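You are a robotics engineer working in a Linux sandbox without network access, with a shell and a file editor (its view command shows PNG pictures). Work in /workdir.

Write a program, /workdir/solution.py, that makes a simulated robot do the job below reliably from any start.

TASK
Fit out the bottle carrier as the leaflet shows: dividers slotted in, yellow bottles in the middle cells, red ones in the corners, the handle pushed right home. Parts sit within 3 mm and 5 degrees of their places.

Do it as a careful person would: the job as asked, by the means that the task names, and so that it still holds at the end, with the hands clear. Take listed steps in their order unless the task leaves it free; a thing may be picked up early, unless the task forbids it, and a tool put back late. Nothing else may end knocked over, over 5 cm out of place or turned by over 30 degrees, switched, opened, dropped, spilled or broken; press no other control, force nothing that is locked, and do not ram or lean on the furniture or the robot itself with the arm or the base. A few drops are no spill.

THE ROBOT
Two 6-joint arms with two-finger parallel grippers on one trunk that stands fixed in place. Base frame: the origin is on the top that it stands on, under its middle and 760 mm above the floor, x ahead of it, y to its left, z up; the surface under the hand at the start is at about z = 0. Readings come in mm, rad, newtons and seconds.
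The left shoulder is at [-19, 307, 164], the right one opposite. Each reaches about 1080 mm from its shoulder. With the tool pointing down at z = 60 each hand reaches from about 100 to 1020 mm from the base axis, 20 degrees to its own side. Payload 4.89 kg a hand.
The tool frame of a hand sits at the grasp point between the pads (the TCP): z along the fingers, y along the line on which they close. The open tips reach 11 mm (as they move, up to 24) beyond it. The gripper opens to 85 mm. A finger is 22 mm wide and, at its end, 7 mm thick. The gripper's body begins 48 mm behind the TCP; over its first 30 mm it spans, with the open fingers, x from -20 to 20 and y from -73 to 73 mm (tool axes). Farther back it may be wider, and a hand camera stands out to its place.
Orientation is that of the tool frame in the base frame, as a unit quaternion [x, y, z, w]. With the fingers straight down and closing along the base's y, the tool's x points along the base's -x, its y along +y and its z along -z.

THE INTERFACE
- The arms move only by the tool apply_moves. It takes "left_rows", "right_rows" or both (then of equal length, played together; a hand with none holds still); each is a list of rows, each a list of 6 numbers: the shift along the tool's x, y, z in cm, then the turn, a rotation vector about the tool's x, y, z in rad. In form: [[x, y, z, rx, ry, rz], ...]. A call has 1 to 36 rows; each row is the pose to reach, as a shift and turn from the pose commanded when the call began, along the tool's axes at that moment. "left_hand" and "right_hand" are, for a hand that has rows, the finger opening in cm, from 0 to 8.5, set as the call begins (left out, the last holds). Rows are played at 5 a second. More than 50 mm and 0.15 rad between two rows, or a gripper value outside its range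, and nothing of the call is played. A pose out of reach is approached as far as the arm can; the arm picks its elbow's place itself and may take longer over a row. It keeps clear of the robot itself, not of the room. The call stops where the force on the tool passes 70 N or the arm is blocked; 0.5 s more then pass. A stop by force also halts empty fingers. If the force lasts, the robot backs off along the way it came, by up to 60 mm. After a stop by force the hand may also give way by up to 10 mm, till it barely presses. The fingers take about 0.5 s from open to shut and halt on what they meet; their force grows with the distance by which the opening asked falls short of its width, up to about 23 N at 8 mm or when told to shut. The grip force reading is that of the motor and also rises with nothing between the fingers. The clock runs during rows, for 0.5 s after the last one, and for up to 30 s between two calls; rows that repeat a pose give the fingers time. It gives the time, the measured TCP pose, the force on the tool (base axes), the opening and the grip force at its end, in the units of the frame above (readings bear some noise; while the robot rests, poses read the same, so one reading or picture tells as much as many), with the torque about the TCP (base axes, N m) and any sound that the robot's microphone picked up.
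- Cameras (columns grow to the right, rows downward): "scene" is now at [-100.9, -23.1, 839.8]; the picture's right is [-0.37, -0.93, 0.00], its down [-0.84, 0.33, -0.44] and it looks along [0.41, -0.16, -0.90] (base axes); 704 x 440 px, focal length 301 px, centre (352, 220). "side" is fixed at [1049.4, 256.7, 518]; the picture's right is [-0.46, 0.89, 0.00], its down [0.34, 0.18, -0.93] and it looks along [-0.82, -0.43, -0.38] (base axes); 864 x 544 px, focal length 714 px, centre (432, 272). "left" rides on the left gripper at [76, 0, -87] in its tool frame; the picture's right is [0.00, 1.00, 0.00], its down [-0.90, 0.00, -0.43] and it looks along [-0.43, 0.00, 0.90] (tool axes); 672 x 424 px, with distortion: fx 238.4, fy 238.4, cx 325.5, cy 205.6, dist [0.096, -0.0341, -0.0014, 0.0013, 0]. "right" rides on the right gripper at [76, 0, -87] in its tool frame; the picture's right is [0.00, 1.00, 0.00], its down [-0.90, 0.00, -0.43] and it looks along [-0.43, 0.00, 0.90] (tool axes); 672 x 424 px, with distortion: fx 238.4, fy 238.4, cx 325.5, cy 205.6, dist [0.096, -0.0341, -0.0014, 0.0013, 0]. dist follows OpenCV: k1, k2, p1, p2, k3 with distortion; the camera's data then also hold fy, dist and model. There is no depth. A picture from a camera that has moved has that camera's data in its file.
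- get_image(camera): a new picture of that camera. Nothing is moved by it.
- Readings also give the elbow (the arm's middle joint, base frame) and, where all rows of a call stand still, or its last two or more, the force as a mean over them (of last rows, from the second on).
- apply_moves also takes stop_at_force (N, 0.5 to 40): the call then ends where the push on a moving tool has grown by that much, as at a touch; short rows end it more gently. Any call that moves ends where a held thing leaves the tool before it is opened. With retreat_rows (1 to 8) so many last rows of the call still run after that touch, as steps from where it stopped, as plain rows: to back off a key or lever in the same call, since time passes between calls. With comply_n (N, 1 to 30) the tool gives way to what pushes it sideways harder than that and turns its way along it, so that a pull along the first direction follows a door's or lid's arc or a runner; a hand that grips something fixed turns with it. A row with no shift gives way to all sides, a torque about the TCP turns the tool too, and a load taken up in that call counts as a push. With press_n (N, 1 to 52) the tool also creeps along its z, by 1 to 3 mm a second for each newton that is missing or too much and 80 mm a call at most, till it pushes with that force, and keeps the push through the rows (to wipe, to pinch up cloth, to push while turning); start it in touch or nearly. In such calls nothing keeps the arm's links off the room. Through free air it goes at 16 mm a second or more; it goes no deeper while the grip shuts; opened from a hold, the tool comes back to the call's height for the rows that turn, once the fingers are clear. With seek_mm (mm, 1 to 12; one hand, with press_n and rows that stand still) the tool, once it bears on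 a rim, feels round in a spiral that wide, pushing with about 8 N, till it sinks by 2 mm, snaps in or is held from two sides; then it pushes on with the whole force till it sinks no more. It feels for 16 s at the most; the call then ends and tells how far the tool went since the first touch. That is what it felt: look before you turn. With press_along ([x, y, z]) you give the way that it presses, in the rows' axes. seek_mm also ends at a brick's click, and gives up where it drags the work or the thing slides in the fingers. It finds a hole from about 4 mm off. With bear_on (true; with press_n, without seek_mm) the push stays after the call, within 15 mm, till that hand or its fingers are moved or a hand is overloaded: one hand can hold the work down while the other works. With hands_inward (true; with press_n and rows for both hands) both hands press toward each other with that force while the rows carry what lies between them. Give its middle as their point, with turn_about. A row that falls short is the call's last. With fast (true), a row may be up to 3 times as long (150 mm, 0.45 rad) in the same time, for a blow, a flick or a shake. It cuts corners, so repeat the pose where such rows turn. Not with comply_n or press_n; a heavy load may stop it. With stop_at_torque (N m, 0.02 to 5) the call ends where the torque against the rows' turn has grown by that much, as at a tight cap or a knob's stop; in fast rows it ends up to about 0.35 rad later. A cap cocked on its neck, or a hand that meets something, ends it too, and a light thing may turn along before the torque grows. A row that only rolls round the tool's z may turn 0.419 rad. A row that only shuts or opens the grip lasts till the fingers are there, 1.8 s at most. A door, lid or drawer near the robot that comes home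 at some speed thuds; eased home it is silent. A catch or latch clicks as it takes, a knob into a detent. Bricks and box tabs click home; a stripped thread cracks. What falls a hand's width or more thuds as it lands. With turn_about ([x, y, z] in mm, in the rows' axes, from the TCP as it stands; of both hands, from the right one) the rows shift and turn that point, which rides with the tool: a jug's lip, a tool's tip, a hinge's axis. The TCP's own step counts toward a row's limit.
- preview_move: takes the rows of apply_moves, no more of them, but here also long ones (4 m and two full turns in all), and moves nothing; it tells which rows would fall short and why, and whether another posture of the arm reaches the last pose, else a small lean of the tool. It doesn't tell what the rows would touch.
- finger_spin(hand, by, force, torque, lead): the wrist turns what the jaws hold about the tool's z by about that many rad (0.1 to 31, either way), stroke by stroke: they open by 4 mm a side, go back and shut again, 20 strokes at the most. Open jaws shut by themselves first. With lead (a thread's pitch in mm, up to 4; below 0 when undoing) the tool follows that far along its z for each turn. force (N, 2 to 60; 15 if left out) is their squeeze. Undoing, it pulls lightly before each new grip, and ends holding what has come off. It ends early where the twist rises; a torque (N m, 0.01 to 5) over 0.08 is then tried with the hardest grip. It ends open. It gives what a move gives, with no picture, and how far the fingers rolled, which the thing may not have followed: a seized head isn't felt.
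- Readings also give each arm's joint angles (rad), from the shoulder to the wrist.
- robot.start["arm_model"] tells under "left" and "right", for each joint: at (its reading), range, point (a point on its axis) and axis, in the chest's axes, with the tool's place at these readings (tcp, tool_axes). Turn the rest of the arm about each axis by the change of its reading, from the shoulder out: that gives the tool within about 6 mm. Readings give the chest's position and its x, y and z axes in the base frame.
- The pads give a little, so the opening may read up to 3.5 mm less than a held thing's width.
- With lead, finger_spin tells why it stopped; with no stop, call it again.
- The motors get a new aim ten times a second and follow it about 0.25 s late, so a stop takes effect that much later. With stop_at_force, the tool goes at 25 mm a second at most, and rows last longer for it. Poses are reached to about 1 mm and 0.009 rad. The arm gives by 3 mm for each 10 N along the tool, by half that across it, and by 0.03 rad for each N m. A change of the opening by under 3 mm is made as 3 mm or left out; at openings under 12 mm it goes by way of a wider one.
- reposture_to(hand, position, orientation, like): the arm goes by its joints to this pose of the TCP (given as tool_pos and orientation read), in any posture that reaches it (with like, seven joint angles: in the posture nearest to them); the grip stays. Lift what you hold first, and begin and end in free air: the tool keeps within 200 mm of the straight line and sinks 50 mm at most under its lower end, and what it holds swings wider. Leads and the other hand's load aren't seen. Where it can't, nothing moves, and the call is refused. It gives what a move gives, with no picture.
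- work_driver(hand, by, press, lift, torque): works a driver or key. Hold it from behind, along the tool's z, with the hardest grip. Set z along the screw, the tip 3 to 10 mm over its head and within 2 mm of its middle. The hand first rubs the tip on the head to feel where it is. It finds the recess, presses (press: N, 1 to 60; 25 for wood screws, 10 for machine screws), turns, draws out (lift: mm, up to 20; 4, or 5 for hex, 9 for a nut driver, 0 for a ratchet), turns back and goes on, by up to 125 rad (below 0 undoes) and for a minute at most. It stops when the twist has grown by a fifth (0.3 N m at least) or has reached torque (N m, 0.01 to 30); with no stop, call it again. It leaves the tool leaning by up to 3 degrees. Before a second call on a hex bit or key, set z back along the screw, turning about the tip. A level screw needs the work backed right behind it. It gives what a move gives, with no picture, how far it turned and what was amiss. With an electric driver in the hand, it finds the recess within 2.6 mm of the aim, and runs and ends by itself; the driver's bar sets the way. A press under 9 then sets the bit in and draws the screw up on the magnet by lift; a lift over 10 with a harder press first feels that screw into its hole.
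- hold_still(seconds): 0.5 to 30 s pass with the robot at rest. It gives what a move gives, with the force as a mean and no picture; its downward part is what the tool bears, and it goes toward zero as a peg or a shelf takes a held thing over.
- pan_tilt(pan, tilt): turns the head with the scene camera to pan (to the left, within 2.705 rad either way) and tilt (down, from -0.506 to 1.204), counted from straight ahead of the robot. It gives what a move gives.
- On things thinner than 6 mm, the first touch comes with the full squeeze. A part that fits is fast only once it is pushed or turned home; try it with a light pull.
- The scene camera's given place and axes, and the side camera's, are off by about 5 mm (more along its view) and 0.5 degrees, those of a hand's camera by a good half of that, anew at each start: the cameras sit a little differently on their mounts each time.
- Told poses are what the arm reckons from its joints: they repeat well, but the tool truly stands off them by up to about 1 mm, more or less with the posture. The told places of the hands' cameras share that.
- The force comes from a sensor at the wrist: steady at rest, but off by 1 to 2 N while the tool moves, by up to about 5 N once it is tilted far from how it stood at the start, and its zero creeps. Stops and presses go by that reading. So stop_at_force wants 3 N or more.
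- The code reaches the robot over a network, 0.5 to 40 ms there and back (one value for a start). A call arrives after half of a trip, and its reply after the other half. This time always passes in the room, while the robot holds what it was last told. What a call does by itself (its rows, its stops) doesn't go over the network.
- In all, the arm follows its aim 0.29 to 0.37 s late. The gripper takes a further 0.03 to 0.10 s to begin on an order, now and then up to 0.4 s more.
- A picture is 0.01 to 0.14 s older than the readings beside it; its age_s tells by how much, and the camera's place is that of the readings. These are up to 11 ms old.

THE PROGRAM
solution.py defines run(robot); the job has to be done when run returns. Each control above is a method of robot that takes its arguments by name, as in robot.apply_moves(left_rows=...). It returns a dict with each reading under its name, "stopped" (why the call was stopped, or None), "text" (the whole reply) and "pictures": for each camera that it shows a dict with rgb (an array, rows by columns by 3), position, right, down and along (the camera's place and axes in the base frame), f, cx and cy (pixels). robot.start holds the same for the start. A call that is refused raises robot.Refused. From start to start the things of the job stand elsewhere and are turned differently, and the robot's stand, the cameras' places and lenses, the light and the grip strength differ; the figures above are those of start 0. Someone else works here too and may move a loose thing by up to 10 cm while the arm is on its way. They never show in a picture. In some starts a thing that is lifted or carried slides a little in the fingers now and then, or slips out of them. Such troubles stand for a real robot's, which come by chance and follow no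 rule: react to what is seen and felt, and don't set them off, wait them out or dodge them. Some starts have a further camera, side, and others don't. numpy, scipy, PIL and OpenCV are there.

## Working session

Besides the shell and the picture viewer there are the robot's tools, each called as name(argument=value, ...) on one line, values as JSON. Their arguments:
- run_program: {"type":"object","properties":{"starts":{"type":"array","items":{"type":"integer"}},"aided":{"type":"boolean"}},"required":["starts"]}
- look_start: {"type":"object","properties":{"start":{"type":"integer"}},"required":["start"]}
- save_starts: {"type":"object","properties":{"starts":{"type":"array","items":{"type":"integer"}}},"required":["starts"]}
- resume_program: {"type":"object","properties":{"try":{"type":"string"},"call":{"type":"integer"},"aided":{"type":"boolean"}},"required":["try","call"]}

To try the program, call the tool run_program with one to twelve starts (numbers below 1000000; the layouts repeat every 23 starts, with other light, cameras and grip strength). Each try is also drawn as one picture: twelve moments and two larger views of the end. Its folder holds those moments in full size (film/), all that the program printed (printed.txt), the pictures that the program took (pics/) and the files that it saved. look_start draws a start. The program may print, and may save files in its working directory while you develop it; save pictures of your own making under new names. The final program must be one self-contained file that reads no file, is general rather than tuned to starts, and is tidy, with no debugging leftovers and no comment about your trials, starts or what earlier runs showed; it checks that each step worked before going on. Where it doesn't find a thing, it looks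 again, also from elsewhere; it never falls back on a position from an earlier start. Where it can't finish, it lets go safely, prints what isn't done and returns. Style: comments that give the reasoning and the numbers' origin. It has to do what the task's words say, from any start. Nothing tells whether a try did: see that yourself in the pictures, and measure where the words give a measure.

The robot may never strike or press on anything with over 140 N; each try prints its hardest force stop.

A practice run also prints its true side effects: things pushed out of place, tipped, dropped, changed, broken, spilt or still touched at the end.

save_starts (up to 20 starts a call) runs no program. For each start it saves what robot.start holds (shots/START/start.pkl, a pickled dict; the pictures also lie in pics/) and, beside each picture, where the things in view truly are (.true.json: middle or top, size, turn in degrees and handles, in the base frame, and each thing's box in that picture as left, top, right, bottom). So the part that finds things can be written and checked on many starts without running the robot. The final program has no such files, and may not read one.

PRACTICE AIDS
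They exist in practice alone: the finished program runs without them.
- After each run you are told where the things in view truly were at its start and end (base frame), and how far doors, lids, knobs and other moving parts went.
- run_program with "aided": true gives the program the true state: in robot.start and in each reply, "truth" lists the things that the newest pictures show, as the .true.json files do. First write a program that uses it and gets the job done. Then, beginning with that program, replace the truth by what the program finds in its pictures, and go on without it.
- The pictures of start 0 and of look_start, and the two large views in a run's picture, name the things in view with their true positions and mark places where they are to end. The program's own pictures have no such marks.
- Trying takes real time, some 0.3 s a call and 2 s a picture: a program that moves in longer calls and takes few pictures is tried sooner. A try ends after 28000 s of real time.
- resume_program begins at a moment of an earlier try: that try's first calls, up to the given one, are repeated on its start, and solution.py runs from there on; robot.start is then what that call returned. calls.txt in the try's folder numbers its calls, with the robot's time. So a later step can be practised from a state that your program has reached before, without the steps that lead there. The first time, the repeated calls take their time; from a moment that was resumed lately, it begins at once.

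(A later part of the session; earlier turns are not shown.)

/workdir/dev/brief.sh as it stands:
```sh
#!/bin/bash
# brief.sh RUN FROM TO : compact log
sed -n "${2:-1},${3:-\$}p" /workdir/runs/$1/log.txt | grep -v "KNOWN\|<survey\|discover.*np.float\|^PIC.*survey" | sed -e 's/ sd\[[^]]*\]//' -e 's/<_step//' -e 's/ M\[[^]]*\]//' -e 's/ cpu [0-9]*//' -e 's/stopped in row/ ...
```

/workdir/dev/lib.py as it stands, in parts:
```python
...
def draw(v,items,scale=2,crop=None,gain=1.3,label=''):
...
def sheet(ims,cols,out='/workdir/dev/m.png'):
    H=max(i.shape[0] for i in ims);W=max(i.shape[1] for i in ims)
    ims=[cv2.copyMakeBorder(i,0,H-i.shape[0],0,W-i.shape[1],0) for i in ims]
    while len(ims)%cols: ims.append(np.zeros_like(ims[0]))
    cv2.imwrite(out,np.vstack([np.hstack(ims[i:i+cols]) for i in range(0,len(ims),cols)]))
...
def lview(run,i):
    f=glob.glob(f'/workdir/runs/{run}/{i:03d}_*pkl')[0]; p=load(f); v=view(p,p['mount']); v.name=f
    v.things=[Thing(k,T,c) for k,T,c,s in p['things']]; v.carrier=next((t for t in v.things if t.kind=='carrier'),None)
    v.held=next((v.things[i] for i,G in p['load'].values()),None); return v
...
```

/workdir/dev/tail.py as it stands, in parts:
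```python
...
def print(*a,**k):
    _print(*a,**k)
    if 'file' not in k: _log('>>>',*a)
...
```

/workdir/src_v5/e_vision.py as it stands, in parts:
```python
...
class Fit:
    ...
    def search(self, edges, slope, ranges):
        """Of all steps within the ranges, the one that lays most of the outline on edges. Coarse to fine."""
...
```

```bash
cd /workdir/dev; W=180 ./brief.sh 038_start104 | grep -v "discover" | grep -n "" | sed -n 1,400p | grep -v "   f short\|   f carrier\|   f bottle\|   f long\|   f handle" | head -n 150
```

```text
1:  r t6.7 n12 f p[400.1,-285.7,730.0] F[-4.7,1.4,6.3] w85.1 travel<park<look_down 
2:  l t9.7 n12 f p[399.5,285.8,729.4] F[-1.1,-2.6,-1.5] w85.1 travel<park<look_down 
3:  r t35.6 n15 f p[399.6,-286.0,729.9] F[-4.3,0.7,6.5] w85.1 travel<park<travel 
5:=== STEP ('long',None) [0.0,0.0,8.0]
6:CHOSE long [389.0,249.0,51.0] 7.4 ('left',[0.0,0.0,74.0],'lean',15.0)
7:  l t71.1 n16 f p[388.9,248.3,268.7] F[-0.6,0.1,0.0] w35.0 travel<reach<take 
8:PIC 012_review left review<reach<take
15:  l t77.8 n9 f8.0 p[389.6,248.2,142.1] F[-0.2,-0.7,0.0] w35.0 reach<take 
16:PIC 013_review left review<reach<take
23:  l t81.5 n8 f8.0 p[389.0,248.2,88.0] F[-0.2,-0.2,0.4] w35.0 reach<take 
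24:  l t83.2 n4 f p[389.0,248.2,88.0] F[-0.6,0.2,0.3] w6.1 grip<shut<take 
25:  l t85.3 n7 f p[388.9,248.5,128.2] F[-0.2,-0.2,-1.4] w6.1 take 
26:  l t98.6 n16 f20.0 p[350.1,-16.7,167.2] F[0.0,-0.6,-1.6] w6.1 travel<carry<arrive 
27:PIC 014_sight left sight<arrive
33:  l t105.3 n9 f6 p[224.7,-17.9,166.6] F[0.2,-0.1,-0.7] w6.1 leg<advance 
34:PIC 015_sight left sight<leg<advance
39:  l t108.6 n12 f6 p[224.9,-16.6,166.6] F[0.0,-0.2,-1.1] w6.1 leg<advance 
40:PIC 016_sight left sight<leg<advance
45:  l t111.2 n7 f6 p[224.8,-16.7,143.5] F[0.1,-1.3,0.1] w6.1 leg<advance 
46:PIC 017_sight left sight<leg<advance
51:  l t115.4 n8 f12 p[225.3,-16.6,82.3] F[0.0,-0.7,-0.6] w6.1 leg<advance 
52:  l t116.9 n6 f8.0 p[225.4,-16.7,82.0] F[-0.1,-0.4,1.1] w6.1 leg<advance row 5: TOUCH
53:  l t118.5 n4 f p[225.4,-16.7,82.0] F[0.1,-0.3,0.7] w16.0 grip<release 
54:  l t121.4 n11 f p[225.6,-16.7,267.8] F[-0.5,-0.2,-0.4] w16.0 rise 
55:  l t123.7 n8 f p[224.4,-17.4,267.2] F[-0.8,0.1,-0.1] w0.0 travel<press<press_down 
56:  l t131.2 n7 f12 p[224.4,-17.2,106.9] F[0.1,0.0,1.7] w0.0 press<press_down<settle row 7: TOUCH
57:  l t133.8 n10 f p[224.5,-17.0,267.8] F[-0.3,0.2,-0.7] w0.0 rise<press<press_down 
58:PRESSED -0.09999999999999432
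59:SETTLED True
60:=== STEP ('short',None) [33.0,0.0,8.0]
61:CHOSE short [267.0,261.0,60.0] 5.5 ('left',[25.0,0.0,97.0],'lean',25.0)
62:CHOSE short [264.0,172.0,60.0] 5.5 ('left',[-25.0,0.0,97.0],'lean',25.0)
63:  l t138.1 n12 f p[289.3,171.3,268.4] F[0.3,0.8,0.7] w35.0 travel<reach<take 
64:PIC 018_review left review<reach<take
74:  l t144.0 n9 f8.0 p[287.9,171.0,166.8] F[1.1,1.4,1.8] w35.0 reach<take 
75:PIC 019_review left review<reach<take
85:  l t148.0 n8 f8.0 p[288.0,171.0,111.3] F[1.4,1.0,1.4] w35.0 reach<take 
86:  l t149.7 n4 f p[288.1,171.0,111.4] F[2.0,1.4,2.0] w6.1 grip<shut<take 
87:  l t151.8 n7 f p[287.8,171.2,150.5] F[0.8,0.9,-0.1] w6.1 take 
88:  l t166.6 n23 f20.0 p[401.8,-55.1,171.1] F[1.1,1.8,0.3] w0.0 travel<carry<arrive row 21: the held thing left the tool; the commanded pose is now the measured one
89:>>> The short divider: it slipped from the fingers. Looking again.
90:  l t168.3 n4 f p[401.9,-55.1,171.3] F[1.3,1.4,-0.1] w14.8 grip<let_go 
91:  l t170.3 n7 f p[402.0,-55.1,268.3] F[1.2,0.8,0.5] w14.8 rise<let_go 
92:  l t176.1 n15 f p[399.5,286.5,730.2] F[-1.0,-2.8,-1.0] w14.8 travel<park<look_down 
94:  r t186.5 n15 f p[400.6,-286.5,729.9] F[-4.5,0.4,5.9] w85.1 travel<park<travel 
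96:CHOSE short [267.0,262.0,60.0] 5.5 ('left',[-25.0,0.0,97.0],'lean',25.0)
97:CHOSE short [265.0,264.0,46.0] 5.5 ('left',[-25.0,0.0,97.0],'lean',25.0)
98:  l t201.7 n6 f p[290.5,264.0,268.3] F[0.5,1.6,1.4] w35.0 travel<reach<take 
99:PIC 025_review left review<reach<take
107:>>> The short divider: it is not where it was. Looking again.
108:  l t207.7 n15 f p[400.7,287.2,729.4] F[-0.9,-2.1,-1.1] w35.0 travel<park<look_down 
110:  r t218.1 n15 f p[400.7,-285.5,730.0] F[-4.6,0.7,5.6] w85.1 travel<park<travel 
112:CHOSE short [267.0,262.0,61.0] 5.5 ('left',[-25.0,0.0,97.0],'lean',25.0)
113:CHOSE short [266.0,263.0,46.0] -inf None
114:  l t232.1 n6 f p[291.8,261.0,267.9] F[0.8,1.7,0.6] w35.0 travel<reach<take 
115:PIC 031_review left review<reach<take
123:  l t237.8 n9 f8.0 p[290.0,261.5,166.4] F[0.5,2.0,1.4] w35.0 reach<take 
124:PIC 032_review left review<reach<take
132:  l t241.8 n8 f8.0 p[290.5,261.8,112.2] F[1.0,1.9,0.7] w35.0 reach<take 
133:  l t243.7 n4 f p[290.5,261.8,112.2] F[1.2,1.7,1.6] w6.1 grip<shut<take 
134:  l t245.8 n7 f p[290.5,261.1,150.5] F[1.4,2.3,-0.6] w6.1 take 
135:  l t262.8 n22 f20.0 p[400.3,-56.3,190.3] F[1.4,0.4,-0.7] w6.1 travel<carry<arrive 
136:PIC 033_sight left sight<arrive
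141:  l t270.5 n10 f6 p[246.9,-55.3,192.0] F[1.8,1.4,-0.2] w6.1 leg<advance 
142:PIC 034_sight left sight<leg<advance
147:  l t273.3 n10 f6 p[247.7,-49.8,191.0] F[0.8,1.5,0.5] w6.1 leg<advance 
148:PIC 035_sight left sight<leg<advance
153:  l t275.9 n7 f6 p[247.8,-49.6,168.9] F[0.9,1.0,0.3] w6.1 leg<advance 
154:PIC 036_sight left sight<leg<advance
159:  l t280.1 n8 f12 p[248.4,-49.5,107.4] F[0.3,-0.6,1.3] w6.1 leg<advance 
160:  l t281.9 n6 f8.0 p[249.4,-49.4,106.1] F[0.5,1.4,1.6] w6.1 leg<advance row 6: TOUCH
161:  l t283.6 n4 f p[249.4,-49.4,106.0] F[0.1,1.8,0.9] w16.0 grip<release 
162:  l t286.2 n10 f p[249.3,-49.4,268.1] F[0.3,1.4,-0.8] w16.0 rise 
163:  l t289.4 n12 f p[223.6,-49.7,267.6] F[0.0,0.1,-0.2] w0.0 travel<press<press_down 
164:  l t296.2 n7 f12 p[224.1,-50.5,123.9] F[0.2,0.7,1.3] w0.0 press<press_down<settle row 7: TOUCH
165:  l t298.7 n9 f p[223.9,-50.3,267.5] F[-0.1,0.8,-0.5] w0.0 rise<press<press_down 
166:PRESSED -0.09999999999999432
167:SETTLED True
168:=== STEP ('short',None) [-33.0,0.0,8.0]
169:CHOSE short [266.0,263.0,46.0] -inf None
170:>>> The short divider: there is no room to take it and bring it to its place. Looking again.
171:  l t304.4 n15 f p[400.7,286.2,729.7] F[-1.9,-2.4,-1.9] w0.0 travel<park<look_down 
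173:  r t314.9 n15 f p[400.8,-284.7,729.5] F[-3.9,1.0,5.7] w85.1 travel<park<travel 
175:CHOSE short [368.0,-98.0,2.0] 1.6 ('right',[-0.0,-22.0,65.0],'lean',30.0)
176:  l t333.0 n15 f p[400.4,286.0,730.1] F[-0.8,-2.3,-1.8] w0.0 travel<park<travel 
177:  r t336.9 n16 f p[364.1,-116.9,267.4] F[0.9,-1.3,-1.8] w60.0 travel<reach<take 
178:PIC 042_review right review<reach<take
190:  r t346.3 n11 f8.0 p[363.8,-117.0,80.0] F[1.0,-1.4,-1.8] w60.0 reach<take<turn_over 
191:PIC 043_review right review<reach<take
203:  r t350.2 n8 f8.0 p[364.1,-116.5,28.4] F[0.9,-1.5,-2.2] w60.0 reach<take<turn_over 
204:  r t351.7 n6 f5 p[364.7,-117.2,24.9] F[1.3,-1.9,-1.7] w60.0 reach<take<turn_over row 5: TOUCH
205:  r t353.4 n4 f p[364.4,-116.8,25.6] F[1.8,-2.6,0.9] w54.0 grip<shut<take 
206:  r t355.7 n8 f p[364.4,-117.4,79.4] F[0.9,-1.2,-2.7] w54.0 take<turn_over<stand_up 
207:  r t358.6 n23 f20.0 p[365.8,-109.5,117.0] F[0.5,-0.6,-1.5] w0.0 travel<carry<set_down row 8: the held thing left the tool; the commanded pose is now the measured one
208:>>> The short divider: it slipped from the fingers. Looking again.
209:  r t360.2 n4 f p[365.8,-109.4,117.0] F[0.7,-0.8,-1.3] w14.8 grip<let_go 
210:  r t362.9 n10 f p[365.4,-109.7,268.1] F[1.2,-0.3,-1.6] w14.8 rise<let_go 
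211:  r t368.7 n15 f p[399.9,-286.0,729.8] F[-4.4,0.6,5.9] w14.8 travel<park<look_down 
213:  r t379.1 n15 f p[400.8,-286.8,729.7] F[-4.2,0.5,6.1] w14.8 travel<park<travel 
215:CHOSE short [368.0,-65.0,2.0] 2.2 ('right',[-3.0,-22.0,65.0],'lean',37.0)
216:  l t398.2 n15 f p[400.8,285.9,729.6] F[-1.2,-2.8,-1.6] w0.0 travel<park<travel 
217:  r t402.2 n17 f p[367.6,-84.3,268.5] F[1.5,-1.9,-2.1] w60.4 travel<reach<take 
218:PIC 049_review right review<reach<take
228:  r t411.7 n11 f8.0 p[367.3,-83.4,79.0] F[1.6,-2.1,-2.5] w60.4 reach<take<turn_over 
229:PIC 050_review right review<reach<take
239:  r t415.6 n8 f8.0 p[368.3,-84.0,28.2] F[1.1,-2.2,-2.6] w60.4 reach<take<turn_over 
240:  r t417.0 n6 f5 p[368.8,-84.2,23.9] F[1.0,-2.3,-1.9] w60.4 reach<take<turn_over row 5: TOUCH
241:  r t418.7 n4 f p[368.8,-83.9,25.0] F[2.9,-2.5,2.1] w54.0 grip<shut<take 
242:  r t421.0 n8 f p[368.4,-84.3,79.2] F[1.1,-2.0,-3.2] w54.0 take<turn_over<stand_up 
243:  r t427.4 n24 f20.0 p[371.0,-54.1,119.9] F[-0.4,0.3,3.6] w54.0 travel<carry<set_down 
244:PIC 051_set_down right set_down<turn_over<stand_up
248:  r t430.2 n7 f8.0 p[370.9,-54.1,91.9] F[-0.4,1.0,4.0] w54.0 set_down<turn_over<stand_up 
249:PIC 052_set_down right set_down<turn_over<stand_up
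252:  r t433.0 n7 f8.0 p[371.2,-53.4,65.5] F[-1.1,1.2,4.6] w54.0 set_down<turn_over<stand_up row 7: TOUCH
253:  r t434.7 n4 f p[371.2,-53.5,65.4] F[-1.0,0.7,4.0] w60.0 grip<release<set_down 
254:  r t437.1 n9 f p[371.1,-2.9,94.3] F[-1.4,0.6,4.1] w60.0 set_down<turn_over<stand_up 
255:  r t439.8 n10 f p[371.1,-2.5,268.4] F[-0.8,0.5,4.1] w60.0 rise<set_down<turn_over 
256:CHOSE short [390.0,-76.0,61.0] 9.5 ('right',[-54.0,0.0,84.0],'lean',33.0)
257:  r t444.8 n17 f p[352.3,-75.3,267.6] F[-2.4,1.3,3.3] w35.3 travel<reach<take 
258:PIC 053_review right review<reach<take
265:  r t450.4 n9 f8.0 p[351.6,-76.8,171.3] F[-2.7,0.5,4.3] w35.3 reach<take<turn_over 
266:PIC 054_review right review<reach<take
273:  r t454.3 n8 f8.0 p[351.6,-77.4,116.3] F[-2.7,0.2,3.7] w35.3 reach<take<turn_over 
274:  r t456.2 n4 f p[351.6,-77.4,116.4] F[-2.2,0.9,4.7] w6.1 grip<shut<take 
275:  r t458.4 n8 f p[351.4,-77.4,171.1] F[-2.7,1.0,3.0] w6.1 take<turn_over<stand_up 
276:  r t476.3 n35 f20.0 p[399.5,37.6,138.3] F[-0.6,0.6,3.0] w6.1 travel<carry<set_down 
277:PIC 055_set_down right set_down<turn_over<stand_up
280:  r t478.9 n7 f8.0 p[400.2,39.1,115.1] F[-0.6,0.7,3.1] w6.1 set_down<turn_over<stand_up 
281:PIC 056_set_down right set_down<turn_over<stand_up
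284:  r t482.1 n7 f8.0 p[399.9,40.3,84.5] F[-0.4,0.7,5.0] w6.1 set_down<turn_over<stand_up row 7: TOUCH
285:  r t484.0 n4 f p[399.9,40.3,84.5] F[-0.5,0.7,4.0] w30.0 grip<release<set_down 
286:  r t486.4 n9 f p[408.7,90.5,112.2] F[-0.5,0.4,3.1] w30.0 set_down<turn_over<stand_up 
287:  r t489.1 n10 f p[409.1,90.8,267.9] F[-0.9,0.8,2.9] w30.0 rise<set_down<turn_over 
288:CHOSE short [390.0,-16.0,41.0] 4.9 ('left',[25.0,0.0,97.0],'lean',24.0)
289:  r t494.6 n21 f p[400.1,-285.7,730.1] F[-5.1,0.9,6.0] w30.0 travel<park<travel 
290:  l t499.3 n20 f p[384.9,-38.5,267.0] F[-0.7,1.0,-0.7] w35.0 travel<reach<take 
291:PIC 057_review left review<reach<take
298:>>> The short divider: it is not where it was. Looking again.
299:  l t509.1 n20 f p[400.3,285.3,730.0] F[-1.9,-3.1,-1.4] w35.0 travel<park<look_down 
301:  r t519.5 n15 f p[400.6,-285.7,730.4] F[-4.4,1.0,5.9] w30.0 travel<park<travel 
303:CHOSE short [390.0,-12.0,45.0] 4.7 ('left',[25.0,0.0,97.0],'lean',25.0)
304:  l t534.5 n15 f p[393.8,12.0,268.1] F[0.2,1.5,0.5] w35.0 travel<reach<take 
305:PIC 063_review left review<reach<take
310:  l t540.8 n9 f8.0 p[394.1,11.0,151.0] F[0.3,1.5,1.7] w35.0 reach<take 
311:PIC 064_review left review<reach<take
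318:  l t544.8 n8 f8.0 p[393.8,11.7,96.9] F[0.2,0.4,0.9] w35.0 reach<take 
319:  l t546.6 n4 f p[393.9,11.7,97.0] F[0.2,0.6,1.5] w6.1 grip<shut<take 
320:  l t548.6 n8 f p[393.7,11.6,151.0] F[0.8,1.6,0.2] w0.0 take row 8: the held thing left the tool; the commanded pose is now the measured one
321:>>> The short divider: it slipped from the fingers. Looking again.
322:  l t550.3 n4 f p[393.7,11.6,151.0] F[0.7,1.5,0.3] w14.8 grip<let_go 
```

```bash
cd /workdir/dev; W=180 ./brief.sh 038_start104 | grep -n "" | sed -n 320,470p | grep -v "   f carrier\|   f bottle\|   f long\|   f handle"; grep -n "KNOWN short\|discover.*short\|PIC.*survey\|>>>" ../runs/038_start104/log.txt | cut -c1-150 | head -n 130
```

```text
320:   f short s0.42 n45 [-0.5,0.2,-0.0,-0.0] ERR[-1.0,0.3,-0.7] tilt 0/0.0 dyaw 0.7 fit
321:   f short s0.64 n44 [-1.3,0.3,0.1,0.0] ERR[-1.2,-0.5,-0.6] tilt 0/0.0 dyaw 0.7 fit
322:  l t540.8 n9 f8.0 p[394.1,11.0,151.0] F[0.3,1.5,1.7] w35.0 reach<take 
323:PIC 064_review left review<reach<take
328:   f short s0.77 n46 [0.4,-0.1,0.1,-0.1] ERR[-1.0,-0.1,-0.5] tilt 0/0.0 dyaw 0.6 fit
329:   f short s0.77 n46 [0.5,-0.2,0.1,-0.1] ERR[-1.0,-0.1,-0.5] tilt 0/0.0 dyaw 0.6 fit
330:  l t544.8 n8 f8.0 p[393.8,11.7,96.9] F[0.2,0.4,0.9] w35.0 reach<take 
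331:  l t546.6 n4 f p[393.9,11.7,97.0] F[0.2,0.6,1.5] w6.1 grip<shut<take 
332:  l t548.6 n8 f p[393.7,11.6,151.0] F[0.8,1.6,0.2] w0.0 take row 8: the held thing left the tool; the commanded pose is now the measured one
333:>>> The short divider: it slipped from the fingers. Looking again.
334:  l t550.3 n4 f p[393.7,11.6,151.0] F[0.7,1.5,0.3] w14.8 grip<let_go 
335:  l t552.5 n8 f p[393.6,12.2,268.0] F[0.2,0.9,0.3] w14.8 rise<let_go 
336:  l t559.1 n19 f p[399.0,285.8,730.1] F[-1.0,-2.8,-0.9] w14.8 travel<park<look_down 
338:  r t569.6 n15 f p[401.0,-286.1,729.6] F[-4.7,1.4,5.9] w30.0 travel<park<travel 
340:      discover short 5 None
341:      discover short 5 None
342:CHOSE short [349.0,23.0,3.0] -inf None
343:CHOSE short [349.0,23.0,3.0] 4.2 ('left',[0.0,-24.0,46.0],'lean',0.0)
344:  l t592.2 n28 f p[349.0,23.1,267.6] F[0.5,0.9,0.1] w44.8 travel<reach<drag 
345:PIC 070_review left review<reach<drag
348:   f short s0.73 n164 [-0.0,0.1,0.2,-0.0] ERR[-0.4,-0.2,-0.3] tilt 90/90.0 dyaw 0.3 fit
349:   f short s0.73 n164 [-0.0,0.2,0.2,-0.1] ERR[-0.5,-0.2,-0.3] tilt 90/90.0 dyaw 0.3 fit
350:   f short s0.73 n164 [-0.0,1.2,0.4,0.6,-0.0,-0.3] ERR[-0.6,-0.2,-1.3] tilt 90/89.4 dyaw 0.3 fit
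351:  l t601.4 n11 f8.0 p[348.7,22.9,81.7] F[-0.7,0.3,0.0] w44.8 reach<drag<stand_up 
352:PIC 071_review left review<reach<drag
355:   f short s0.75 n150 [-0.1,-0.4,-0.1,0.0] ERR[-0.4,-0.3,0.1] tilt 90/90.0 dyaw 0.3 fit
356:   f short s0.75 n150 [-0.1,-0.4,-0.1,0.0] ERR[-0.4,-0.3,0.1] tilt 90/90.0 dyaw 0.3 fit
357:   f short s0.77 n150 [0.1,-0.6,-0.1,0.3,0.1,0.5] ERR[-0.4,-0.2,0.3] tilt 90/89.7 dyaw 0.2 fit
358:  l t605.3 n8 f8.0 p[348.8,22.9,31.2] F[-0.2,0.6,1.0] w44.8 reach<drag<stand_up 
359:  l t606.7 n6 f5 p[348.6,22.6,27.7] F[-0.4,0.2,1.6] w44.8 reach<drag<stand_up row 5: TOUCH
360:  l t610.2 n14 f p[389.4,-17.3,27.9] F[-1.9,1.7,3.3] w44.8 drag<stand_up<pick 
361:  l t613.5 n13 f p[388.8,-16.2,267.4] F[-0.3,0.0,-0.5] w44.8 rise<drag<stand_up 
362:CHOSE short [389.0,-17.0,3.0] 4.4 ('left',[6.0,-21.0,65.0],'lean',45.0)
363:  l t619.6 n21 f p[382.1,-15.8,253.5] F[0.2,0.7,0.1] w60.0 travel<reach<take 
364:  l t624.3 n20 f p[370.7,-8.7,267.8] F[0.7,0.4,1.1] w60.0 travel<reach<take 
365:PIC 072_review left review<reach<take
370:   f short s0.68 n132 [0.3,0.1,1.5,0.8] ERR[-1.3,-1.5,0.3] tilt 90/90.0 dyaw 0.7 fit
371:   f short s0.74 n132 [0.5,0.1,2.3,1.0] ERR[-2.1,-1.3,0.3] tilt 90/90.0 dyaw 0.4 fit
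372:   f short s0.72 n132 [0.4,0.6,2.3,0.5,1.0,-0.6] ERR[-2.1,-1.3,-0.3] tilt 90/89.5 dyaw 0.4 fit
373:  l t633.7 n11 f8.0 p[369.6,-8.8,79.7] F[0.1,1.1,1.4] w60.0 reach<take<turn_over 
374:PIC 073_review left review<reach<take
379:   f short s0.72 n101 [0.5,-0.0,-0.0,0.3] ERR[-1.2,-0.9,0.3] tilt 90/90.0 dyaw 0.3 fit
380:   f short s0.72 n101 [0.6,-0.0,-0.0,0.3] ERR[-1.2,-0.9,0.3] tilt 90/90.0 dyaw 0.3 fit
381:   f short s0.73 n101 [0.4,-0.1,-0.1,0.6,0.3,-0.5] ERR[-1.2,-1.1,0.3] tilt 90/89.4 dyaw 0.3 fit
382:  l t637.5 n8 f8.0 p[369.0,-8.8,29.1] F[0.2,1.3,2.3] w60.0 reach<take<turn_over 
383:  l t639.3 n6 f5 p[369.6,-8.1,23.4] F[-0.1,1.8,0.9] w60.0 reach<take<turn_over row 6: TOUCH
384:  l t641.0 n4 f p[369.5,-8.3,24.5] F[1.0,1.5,3.7] w54.0 grip<shut<take 
385:  l t643.3 n8 f p[369.5,-8.2,78.9] F[0.7,2.4,0.0] w54.0 take<turn_over<stand_up 
386:  l t663.3 n34 f20.0 p[369.9,21.7,122.4] F[-0.6,-0.6,0.2] w54.0 travel<carry<set_down 
387:PIC 074_set_down left set_down<turn_over<stand_up
388:   f short s0.55 n75 [-0.6,0.4,1.9,-0.2,-0.3,-0.0] ERR[-0.6,1.8,-0.7] tilt 89/90.0 dyaw -68.9 measure_load
389:   f short s0.56 n76 [-0.9,0.4,2.5,-0.1,-0.2,-0.0] ERR[-0.6,2.4,-1.0] tilt 89/90.1 dyaw 30.8 measure_load
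390:   f short s0.58 n76 [-0.9,0.4,2.6,-0.1,-0.2,-0.0] ERR[-0.6,2.5,-1.0] tilt 89/90.1 dyaw 21.3 measure_load
391:  l t666.0 n7 f8.0 p[369.9,20.1,94.8] F[-0.6,-0.2,0.4] w54.0 set_down<turn_over<stand_up 
392:PIC 075_set_down left set_down<turn_over<stand_up
393:   f short s0.68 n76 [-0.3,0.1,0.4,-0.1,0.2,0.0] ERR[-0.7,1.7,-0.5] tilt 89/89.9 dyaw 49.5 measure_load
394:   f short s0.69 n76 [-0.5,0.2,0.5,-0.1,0.4,0.0] ERR[-0.7,1.9,-0.5] tilt 89/89.9 dyaw 86.9 measure_load
395:  l t668.8 n7 f8.0 p[370.3,19.8,68.8] F[-0.6,-0.1,0.3] w54.0 set_down<turn_over<stand_up row 7: TOUCH
396:  l t670.5 n4 f p[370.3,19.8,68.7] F[-0.6,0.1,0.1] w60.0 grip<release<set_down 
397:  l t672.9 n9 f p[370.1,-25.4,104.1] F[-0.3,-0.1,-0.6] w60.0 set_down<turn_over<stand_up 
398:  l t675.6 n10 f p[370.6,-25.7,268.1] F[-1.0,-0.5,-1.1] w60.0 rise<set_down<turn_over 
399:CHOSE short [389.0,43.0,62.0] 9.0 ('left',[54.0,0.0,84.0],'lean',33.0)
400:  l t680.7 n20 f p[373.4,-4.2,257.2] F[-1.0,-1.1,-0.4] w35.3 travel<reach<take 
401:  l t685.4 n20 f p[351.0,43.4,268.5] F[-1.2,-0.9,-0.3] w35.3 travel<reach<take 
402:PIC 076_review left review<reach<take
405:   f short s0.45 n47 [0.0,-1.1,-0.0,0.1] ERR[-5.4,67.4,58.7] tilt 90/90.2 dyaw 88.1 fit
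406:   f short s0.69 n87 [-0.0,-3.9,-0.2,-0.1] ERR[-5.1,64.6,58.6] tilt 90/90.2 dyaw 88.1 fit
407:  l t690.9 n9 f8.0 p[350.9,39.1,170.9] F[-1.5,-0.9,0.6] w35.3 reach<take<turn_over 
408:PIC 077_review left review<reach<take
411:   f short s0.47 n62 [-0.0,1.3,-0.0,0.1] ERR[-5.1,65.8,58.6] tilt 90/90.2 dyaw 88.1 fit
412:   f short s0.47 n108 [0.0,4.5,0.1,0.3] ERR[-5.2,69.1,58.7] tilt 90/90.2 dyaw 88.1 fit
413:      discover short 1 None
414:      discover short 1 None
415:      discover fallen short 1 (0.74,142,[393.8,-25.2,3.4])
416:      discover fallen short 1 (0.73,143,[393.8,-25.0,5.2])
417:>>> The short divider: it has been moved. Looking again.
418:  l t694.5 n4 f p[350.9,39.1,171.0] F[-1.8,-0.9,0.4] w50.2 grip<let_go 
419:  l t696.5 n7 f p[350.6,39.3,268.1] F[-1.8,-1.1,-1.3] w50.2 rise<let_go 
420:  l t704.9 n28 f p[400.3,285.9,729.9] F[-1.3,-2.7,-0.8] w50.2 travel<park<look_down 
422:  r t715.4 n15 f p[400.6,-285.8,730.3] F[-4.4,1.2,6.4] w30.0 travel<park<travel 
424:      discover short 5 None
425:      discover short 5 None
426:CHOSE short [394.0,-25.0,2.0] 3.1 ('right',[3.0,-22.0,65.0],'lean',37.0)
427:  l t735.7 n15 f p[400.5,285.8,729.9] F[-2.2,-2.7,-0.8] w50.2 travel<park<travel 
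428:  r t740.4 n20 f p[374.5,-21.8,268.5] F[-0.2,0.7,2.2] w60.0 travel<reach<take 
429:PIC 083_review right review<reach<take
434:   f short s0.82 n132 [0.3,-0.2,0.0,0.0] ERR[-0.2,-0.0,-0.6] tilt 90/90.0 dyaw -0.7 fit
435:   f short s0.82 n132 [0.3,-0.2,0.1,0.0] ERR[-0.2,0.0,-0.6] tilt 90/90.0 dyaw -0.7 fit
436:   f short s0.82 n132 [0.3,-1.5,0.0,0.5,0.0,-0.0] ERR[-0.2,-0.0,0.7] tilt 90/89.5 dyaw -0.7 fit
437:  r t749.7 n11 f8.0 p[374.6,-22.3,79.4] F[-0.6,0.7,2.7] w60.0 reach<take<turn_over 
438:PIC 084_review right review<reach<take
443:   f short s0.84 n99 [0.2,-0.4,0.1,0.0] ERR[-0.3,0.2,-0.3] tilt 90/90.0 dyaw -0.7 fit
444:   f short s0.84 n99 [0.2,-0.4,0.1,0.0] ERR[-0.3,0.2,-0.3] tilt 90/90.0 dyaw -0.7 fit
445:   f short s0.84 n99 [0.1,-0.5,0.1,0.1,0.0,-0.3] ERR[-0.3,0.1,-0.2] tilt 90/89.9 dyaw -0.7 fit
446:  r t753.5 n8 f8.0 p[373.8,-22.0,28.1] F[-0.4,0.9,2.8] w60.0 reach<take<turn_over 
447:  r t755.1 n6 f5 p[374.8,-21.8,23.7] F[-0.3,0.8,3.6] w60.0 reach<take<turn_over row 5: TOUCH
448:  r t756.8 n4 f p[374.8,-22.0,25.1] F[0.9,1.9,5.1] w54.0 grip<shut<take 
449:  r t759.1 n8 f p[374.6,-22.2,79.0] F[-0.4,0.8,1.7] w54.0 take<turn_over<stand_up 
450:  r t779.2 n35 f20.0 p[379.5,-44.2,119.4] F[-0.9,-2.9,-2.7] w54.0 travel<carry<set_down 
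451:PIC 085_set_down right set_down<turn_over<stand_up
452:   f short s0.65 n101 [1.0,0.1,1.7,-0.1,0.6,0.1] ERR[-0.6,-0.4,-0.7] tilt 90/89.9 dyaw 7.0 measure_load
453:   f short s0.65 n101 [1.1,0.1,1.7,-0.1,0.4,0.0] ERR[-0.6,-0.4,-0.8] tilt 90/90.0 dyaw 7.2 measure_load
454:  r t781.9 n7 f8.0 p[379.5,-45.2,92.3] F[-0.5,-3.3,-2.9] w54.0 set_down<turn_over<stand_up 
455:PIC 086_set_down right set_down<turn_over<stand_up
456:   f short s0.74 n95 [-0.1,-0.2,-0.1,-0.0,-0.1,0.0] ERR[-0.4,-0.4,-0.5] tilt 90/89.6 dyaw 39.5 measure_load
457:   f short s0.74 n95 [-0.1,-0.2,-0.2,-0.0,-0.1,0.0] ERR[-0.4,-0.4,-0.5] tilt 90/89.6 dyaw 40.3 measure_load
458:  r t784.7 n7 f8.0 p[380.4,-45.0,65.9] F[-0.8,-3.4,-1.9] w54.0 set_down<turn_over<stand_up row 7: TOUCH
459:  r t786.4 n4 f p[380.4,-45.0,65.9] F[-0.7,-3.3,-2.4] w60.0 grip<release<set_down 
460:  r t788.8 n9 f p[396.8,-92.6,95.4] F[-0.5,-2.9,-2.9] w60.0 set_down<turn_over<stand_up 
461:  r t791.5 n10 f p[397.2,-92.1,267.8] F[-1.1,-3.3,-2.6] w60.0 rise<set_down<turn_over 
462:CHOSE short [391.0,-17.0,61.0] 10.0 ('right',[54.0,0.0,84.0],'lean',33.0)
463:  r t796.9 n19 f p[355.3,-30.3,268.3] F[-2.3,0.3,2.5] w35.3 travel<reach<take 
464:PIC 087_review right review<reach<take
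469:   f short s0.08 n51 [0.0,0.2,-0.0,0.1] ERR[28.5,-63.0,51.3] tilt 92/90.1 dyaw -25.1 fit
470:   f short s0.17 n181 [0.1,3.5,-6.5,-1.1] ERR[33.4,-57.7,51.5] tilt 92/90.1 dyaw -25.1 fit
5:PIC 001_look_down scene look_down<survey cpu 0
8:PIC 002_calibrate right calibrate<survey cpu 1
10:PIC 003_calibrate right calibrate<survey cpu 1
12:PIC 004_calibrate right calibrate<survey cpu 1
14:PIC 005_survey right survey cpu 1
16:PIC 006_survey right survey cpu 1
19:PIC 007_calibrate left calibrate<survey cpu 2
21:PIC 008_calibrate left calibrate<survey cpu 2
23:PIC 009_calibrate left calibrate<survey cpu 2
25:PIC 010_survey left survey cpu 2
27:PIC 011_survey left survey cpu 2
37:      discover short 11 (np.float64(0.72), 1255, [264.3, 172.2, 60.4])
38:      discover short 11 (np.float64(0.72), 1216, [266.9, 261.9, 60.2])
48:   KNOWN short None [264.3, 172.2, 60.4] 
49:   KNOWN short None [266.9, 261.9, 60.2] 
134:>>> The short divider: it slipped from the fingers. Looking again.
139:PIC 020_look_down scene look_down<survey<_step cpu 17
142:PIC 021_survey right survey<_step cpu 17
144:PIC 022_survey right survey<_step cpu 17
147:PIC 023_survey left survey<_step cpu 17
149:PIC 024_survey left survey<_step cpu 17
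158:      discover short 5 (np.float64(0.74), 586, [266.7, 261.6, 60.4])
159:      discover short 5 None
160:      discover short 5 (np.float64(0.57), 340, [265.4, 263.8, 46.2])
170:   KNOWN short None [266.7, 261.6, 60.4] 
171:   KNOWN short None [265.4, 263.8, 46.2] 
183:>>> The short divider: it is not where it was. Looking again.
186:PIC 026_look_down scene look_down<survey<_step cpu 25
189:PIC 027_survey right survey<_step cpu 25
191:PIC 028_survey right survey<_step cpu 25
194:PIC 029_survey left survey<_step cpu 25
196:PIC 030_survey left survey<_step cpu 25
205:      discover short 5 (np.float64(0.72), 601, [267.0, 261.6, 60.5])
206:      discover short 5 None
207:      discover short 5 (np.float64(0.51), 330, [266.1, 262.6, 46.0])
217:   KNOWN short None [267.0, 261.6, 60.5] 
218:   KNOWN short None [266.1, 262.6, 46.0] 
277:>>> The short divider: there is no room to take it and bring it to its place. Looking again.
280:PIC 037_look_down scene look_down<survey<_step cpu 33
283:PIC 038_survey right survey<_step cpu 34
285:PIC 039_survey right survey<_step cpu 34
288:PIC 040_survey left survey<_step cpu 34
290:PIC 041_survey left survey<_step cpu 34
299:      discover short 5 None
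300:      discover short 5 None
301:      discover fallen short 5 (np.float64(0.74), 763, [367.7, -97.8, 2.4])
304:   KNOWN short None [224.0, -49.8, 54.3] seated
312:   KNOWN short None [367.7, -97.8, 2.4] 
346:>>> The short divider: it slipped from the fingers. Looking again.
351:PIC 044_look_down scene look_down<survey<_step cpu 44
354:PIC 045_survey right survey<_step cpu 44
356:PIC 046_survey right survey<_step cpu 44
359:PIC 047_survey left survey<_step cpu 44
361:PIC 048_survey left survey<_step cpu 44
370:      discover short 5 None
371:      discover short 5 None
372:      discover fallen short 5 (np.float64(0.74), 793, [368.2, -64.9, 2.1])
375:   KNOWN short None [225.2, -49.1, 53.8] seated
383:   KNOWN short None [368.2, -64.9, 2.1] 
467:      discover short 1 None
468:      discover short 1 (0.6, 44, [390.1, -12.9, 46.0])
469:      discover fallen short 1 None
470:      discover fallen short 1 None
471:>>> The short divider: it is not where it was. Looking again.
474:PIC 058_look_down scene look_down<survey<_step cpu 61
477:PIC 059_survey right survey<_step cpu 61
479:PIC 060_survey right survey<_step cpu 61
482:PIC 061_survey left survey<_step cpu 61
484:PIC 062_survey left survey<_step cpu 61
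493:      discover short 5 None
494:      discover short 5 (np.float64(0.7), 910, [390.3, -12.3, 45.4])
497:   KNOWN short None [224.5, -50.5, 53.0] seated
505:   KNOWN short None [390.3, -12.3, 45.4] 
524:>>> The short divider: it slipped from the fingers. Looking again.
529:PIC 065_look_down scene look_down<survey<_step cpu 67
532:PIC 066_survey right survey<_step cpu 68
534:PIC 067_survey right survey<_step cpu 68
537:PIC 068_survey left survey<_step cpu 68
539:PIC 069_survey left survey<_step cpu 68
548:      discover short 5 None
549:      discover short 5 None
550:      discover fallen short 5 (np.float64(0.73), 762, [348.8, 22.8, 2.8])
553:   KNOWN short None [224.6, -51.0, 55.4] seated
561:   KNOWN short None [348.8, 22.8, 2.8] 
633:      discover short 1 None
634:      discover short 1 None
635:      discover fallen short 1 (0.74, 142, [393.8, -25.2, 3.4])
636:      discover fallen short 1 (0.73, 143, [393.8, -25.0, 5.2])
637:>>> The short divider: it has been moved. Looking again.
642:PIC 078_look_down scene look_down<survey<_step cpu 84
645:PIC 079_survey right survey<_step cpu 85
647:PIC 080_survey right survey<_step cpu 85
650:PIC 081_survey left survey<_step cpu 85
652:PIC 082_survey left survey<_step cpu 85
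661:      discover short 5 None
662:      discover short 5 None
663:      discover fallen short 5 (np.float64(0.71), 943, [393.9, -25.3, 2.2])
666:   KNOWN short None [225.0, -51.0, 54.8] seated
674:   KNOWN short None [393.9, -25.3, 2.2] 
720:      discover short 1 None
721:      discover short 1 None
722:      discover fallen short 1 (0.84, 112, [360.8, 46.2, 8.9])
723:      discover fallen short 1 (0.83, 111, [359.3, 45.5, 10.4])
724:>>> The short divider: it has been moved. Looking again.
727:PIC 088_look_down scene look_down<survey<_step cpu 100
730:PIC 089_survey right survey<_step cpu 100
732:PIC 090_survey right survey<_step cpu 100
735:PIC 091_survey left survey<_step cpu 100
737:PIC 092_survey left survey<_step cpu 100
746:      discover short 5 None
747:      discover short 5 None
748:      discover fallen short 5 (np.float64(0.76), 837, [361.5, 46.3, 9.7])
751:   KNOWN short None [224.7, -48.9, 54.4] seated
759:   KNOWN short None [361.5, 46.3, 9.7] 
790:      discover short 1 None
791:      discover short 1 None
792:      discover fallen short 1 (0.78, 154, [362.2, 46.5, 3.0])
793:      discover fallen short 1 (0.76, 153, [362.3, 46.4, 3.7])
794:>>> The short divider: it has been moved. Looking again.
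797:PIC 096_look_down scene look_down<survey<_step cpu 113
800:PIC 097_survey right survey<_step cpu 113
802:PIC 098_survey right survey<_step cpu 113
805:PIC 099_survey left survey<_step cpu 113
807:PIC 100_survey left survey<_step cpu 113
816:      discover short 5 None
817:      discover short 5 None
818:      discover fallen short 5 (np.float64(0.74), 808, [363.0, 45.5, 2.8])
821:   KNOWN short None [224.9, -49.5, 53.5] seated
829:   KNOWN short None [363.0, 45.5, 2.8] 
897:      discover short 1 None
```

```bash
cd /workdir/dev; cat > q.py <<'E'
from lib import *
ims=[]
for i in (13,14,15,16):
    v=lview('038_start98',i); ims.append(draw(v,[(v.held,[])] if v.held else [],1.3))
    print([t for t in v.p['truth'] if 'long' in t['name']], v.p['now']['left_tool_pos'])
sheet(ims,2)
E
python q.py
```

```text
[{'name': 'long divider', 'centre': [376.0, 159.0, 52.0], 'size': [191.0, 6.0, 75.0], 'yaw': -92.0, 'tilt': 0, 'foot_top_z': [14.0, 89.0]}] [376.4, 160.0, 143.5]
[{'name': 'long divider', 'centre': [356.0, -90.0, 110.0], 'size': [191.0, 6.0, 75.0], 'yaw': -109.0, 'tilt': 6, 'foot_top_z': [71.0, 150.0]}] [350.6, -116.4, 167.6]
[{'name': 'long divider', 'centre': [244.0, -95.0, 113.0], 'size': [191.0, 6.0, 75.0], 'yaw': -112.0, 'tilt': 15, 'foot_top_z': [73.0, 153.0]}] [225.1, -117.8, 168.1]
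[{'name': 'long divider', 'centre': [382.0, 187.0, 76.0], 'size': [191.0, 6.0, 75.0], 'yaw': -93.0, 'tilt': 7, 'foot_top_z': [34.0, 118.0]}] [376.3, 159.0, 132.3]
```

View /workdir/dev/m.png

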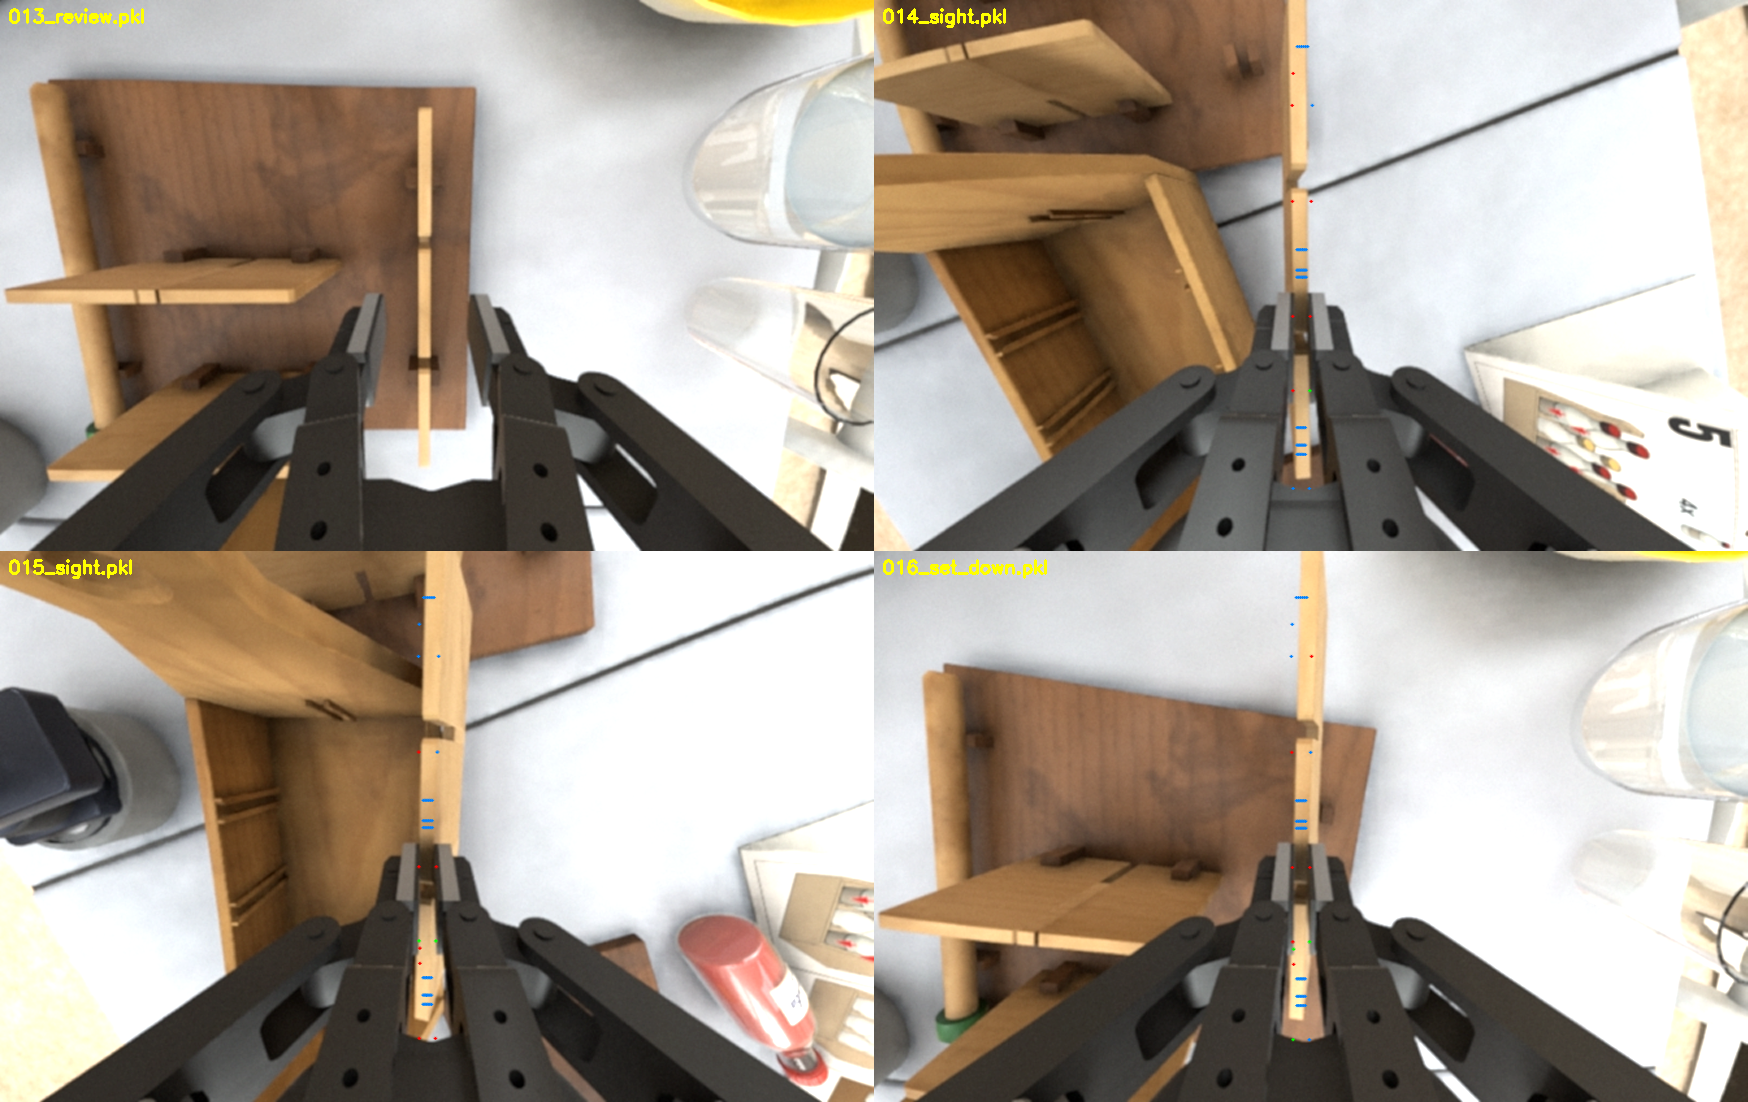

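```bash
cd /workdir; ls runs | wc -l; for d in runs/0*; do if [ -f $d/printed.txt ]; then n=$(grep -c "slipped" $d/printed.txt); if [ "$n" != 0 ]; then echo "$d: $(grep -h 'slipped' $d/printed.txt | sed 's/: it slipped.*//; s/The //' | tr '\n' ',') | $(tail -n 1 $d/printed.txt | cut -c1-60)"; fi; fi; done; ls runs
```

```text
77
runs/015_start6: red bottle, | Not done: handle.
runs/018_start38: short divider,yellow bottle, | 
runs/019_start30: yellow bottle, | Not done: yellow bottle, red bottle, red bottle, red bottle,
runs/022_start6: short divider, | Not done: short divider, yellow bottle, yellow bottle, red b
runs/027_start6: short divider, | 
runs/030_start59: short divider, | The carrier is fitted out.
runs/031_start88: short divider, | The carrier is fitted out.
runs/036_start100: yellow bottle, | The carrier is fitted out.
runs/038_start104: short divider,short divider,short divider, | Not done: short divider, yellow bottle, yellow bottle, red b
runs/038_start130: red bottle, | The carrier is fitted out.
runs/038_start98: long divider,short divider, | Not done: short divider, short divider, yellow bottle, yello
002_start1
004_start9
005_start9
006_start12
007_start12
008_start12
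009_start12
010_start12
011_start12
012_start12
013_start0
013_start2
013_start7
013_start8
014_start0
014_start2
014_start7
014_start8
015_start0
015_start15
015_start6
015_start8
016_start0
017_start0
018_start0
018_start21
018_start29
018_start3
018_start38
019_start21
019_start24
019_start3
019_start30
019_start31
019_start43
020_start43
021_start43
022_start21
022_start30
022_start4
022_start5
022_start6
022_start8
023_start6
024_start6
025_start6
026_start6
027_start6
028_start6
029_start6
030_start59
030_start64
031_start69
031_start73
031_start75
031_start76
031_start83
031_start84
031_start88
031_start90
036_start100
036_start101
036_start107
036_start113
036_start121
036_start153
036_start75
036_start84
037_start121
038_start104
038_start111
038_start114
038_start130
038_start44
038_start47
038_start85
038_start98
```

```bash
cd /workdir/dev; cat > q.py <<'E'
from lib import *
import itertools
# true slide of each carried part at its first sight
for run in sorted(glob.glob('/workdir/runs/0[2-9]*')):
    L=run+'/log.txt'
    if not os.path.exists(L): continue
    lines=open(L).read().split('\n'); out=[]
    for i,l in enumerate(lines):
        if l.startswith('PIC') and 'sight<arrive' in l and 'carry<arrive' in lines[i-1]:
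            f=lines[i+1]
            if 'ERR' in f:
                import re
                e=np.array(eval(re.search(r'ERR(\[.*?\])',f).group(1))); num=eval(re.search(r'n\d+ (\[.*?\])',f).group(1)); t=re.search(r'tilt (\S+)',f).group(1)
                if np.linalg.norm(e)>3.5: out.append(f"{f.split()[1]}{e.round(0).astype(int).tolist()}{t}")
    print(os.path.basename(run),' '.join(out).replace(', ',','))
E
python q.py
```

```text
020_start43 
021_start43 
022_start21 
022_start30 bottle[1,0,10]0/0.4 bottle[0,0,18]0/0.0
022_start4 long[0,-1,8]1/0.3
022_start5 
022_start6 
022_start8 short[-3,1,7]4/0.4
023_start6 
024_start6 
025_start6 
026_start6 
027_start6 
028_start6 
029_start6 
030_start59 
030_start64 
031_start69 
031_start73 
031_start75 
031_start76 
031_start83 
031_start84 
031_start88 bottle[1,1,5]0/0.4
031_start90 
036_start100 
036_start101 long[-1,-1,8]1/0.4 bottle[2,0,4]0/1.1 bottle[0,-1,4]0/0.5
036_start107 short[-2,0,5]4/0.4
036_start113 bottle[0,-1,4]0/0.4
036_start121 
036_start153 bottle[0,0,4]0/0.5
036_start75 
036_start84 
037_start121 
038_start104 
038_start111 
038_start114 short[-3,0,4]3/1.6 bottle[1,0,22]1/0.5
038_start130 
038_start44 bottle[-1,0,9]0/0.7 bottle[0,0,4]0/0.4
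038_start47 
038_start85 
038_start98 long[-6,-26,21]6/0.0 long[0,2,6]5/0.1 short[1,-1,3]2/0.2
```

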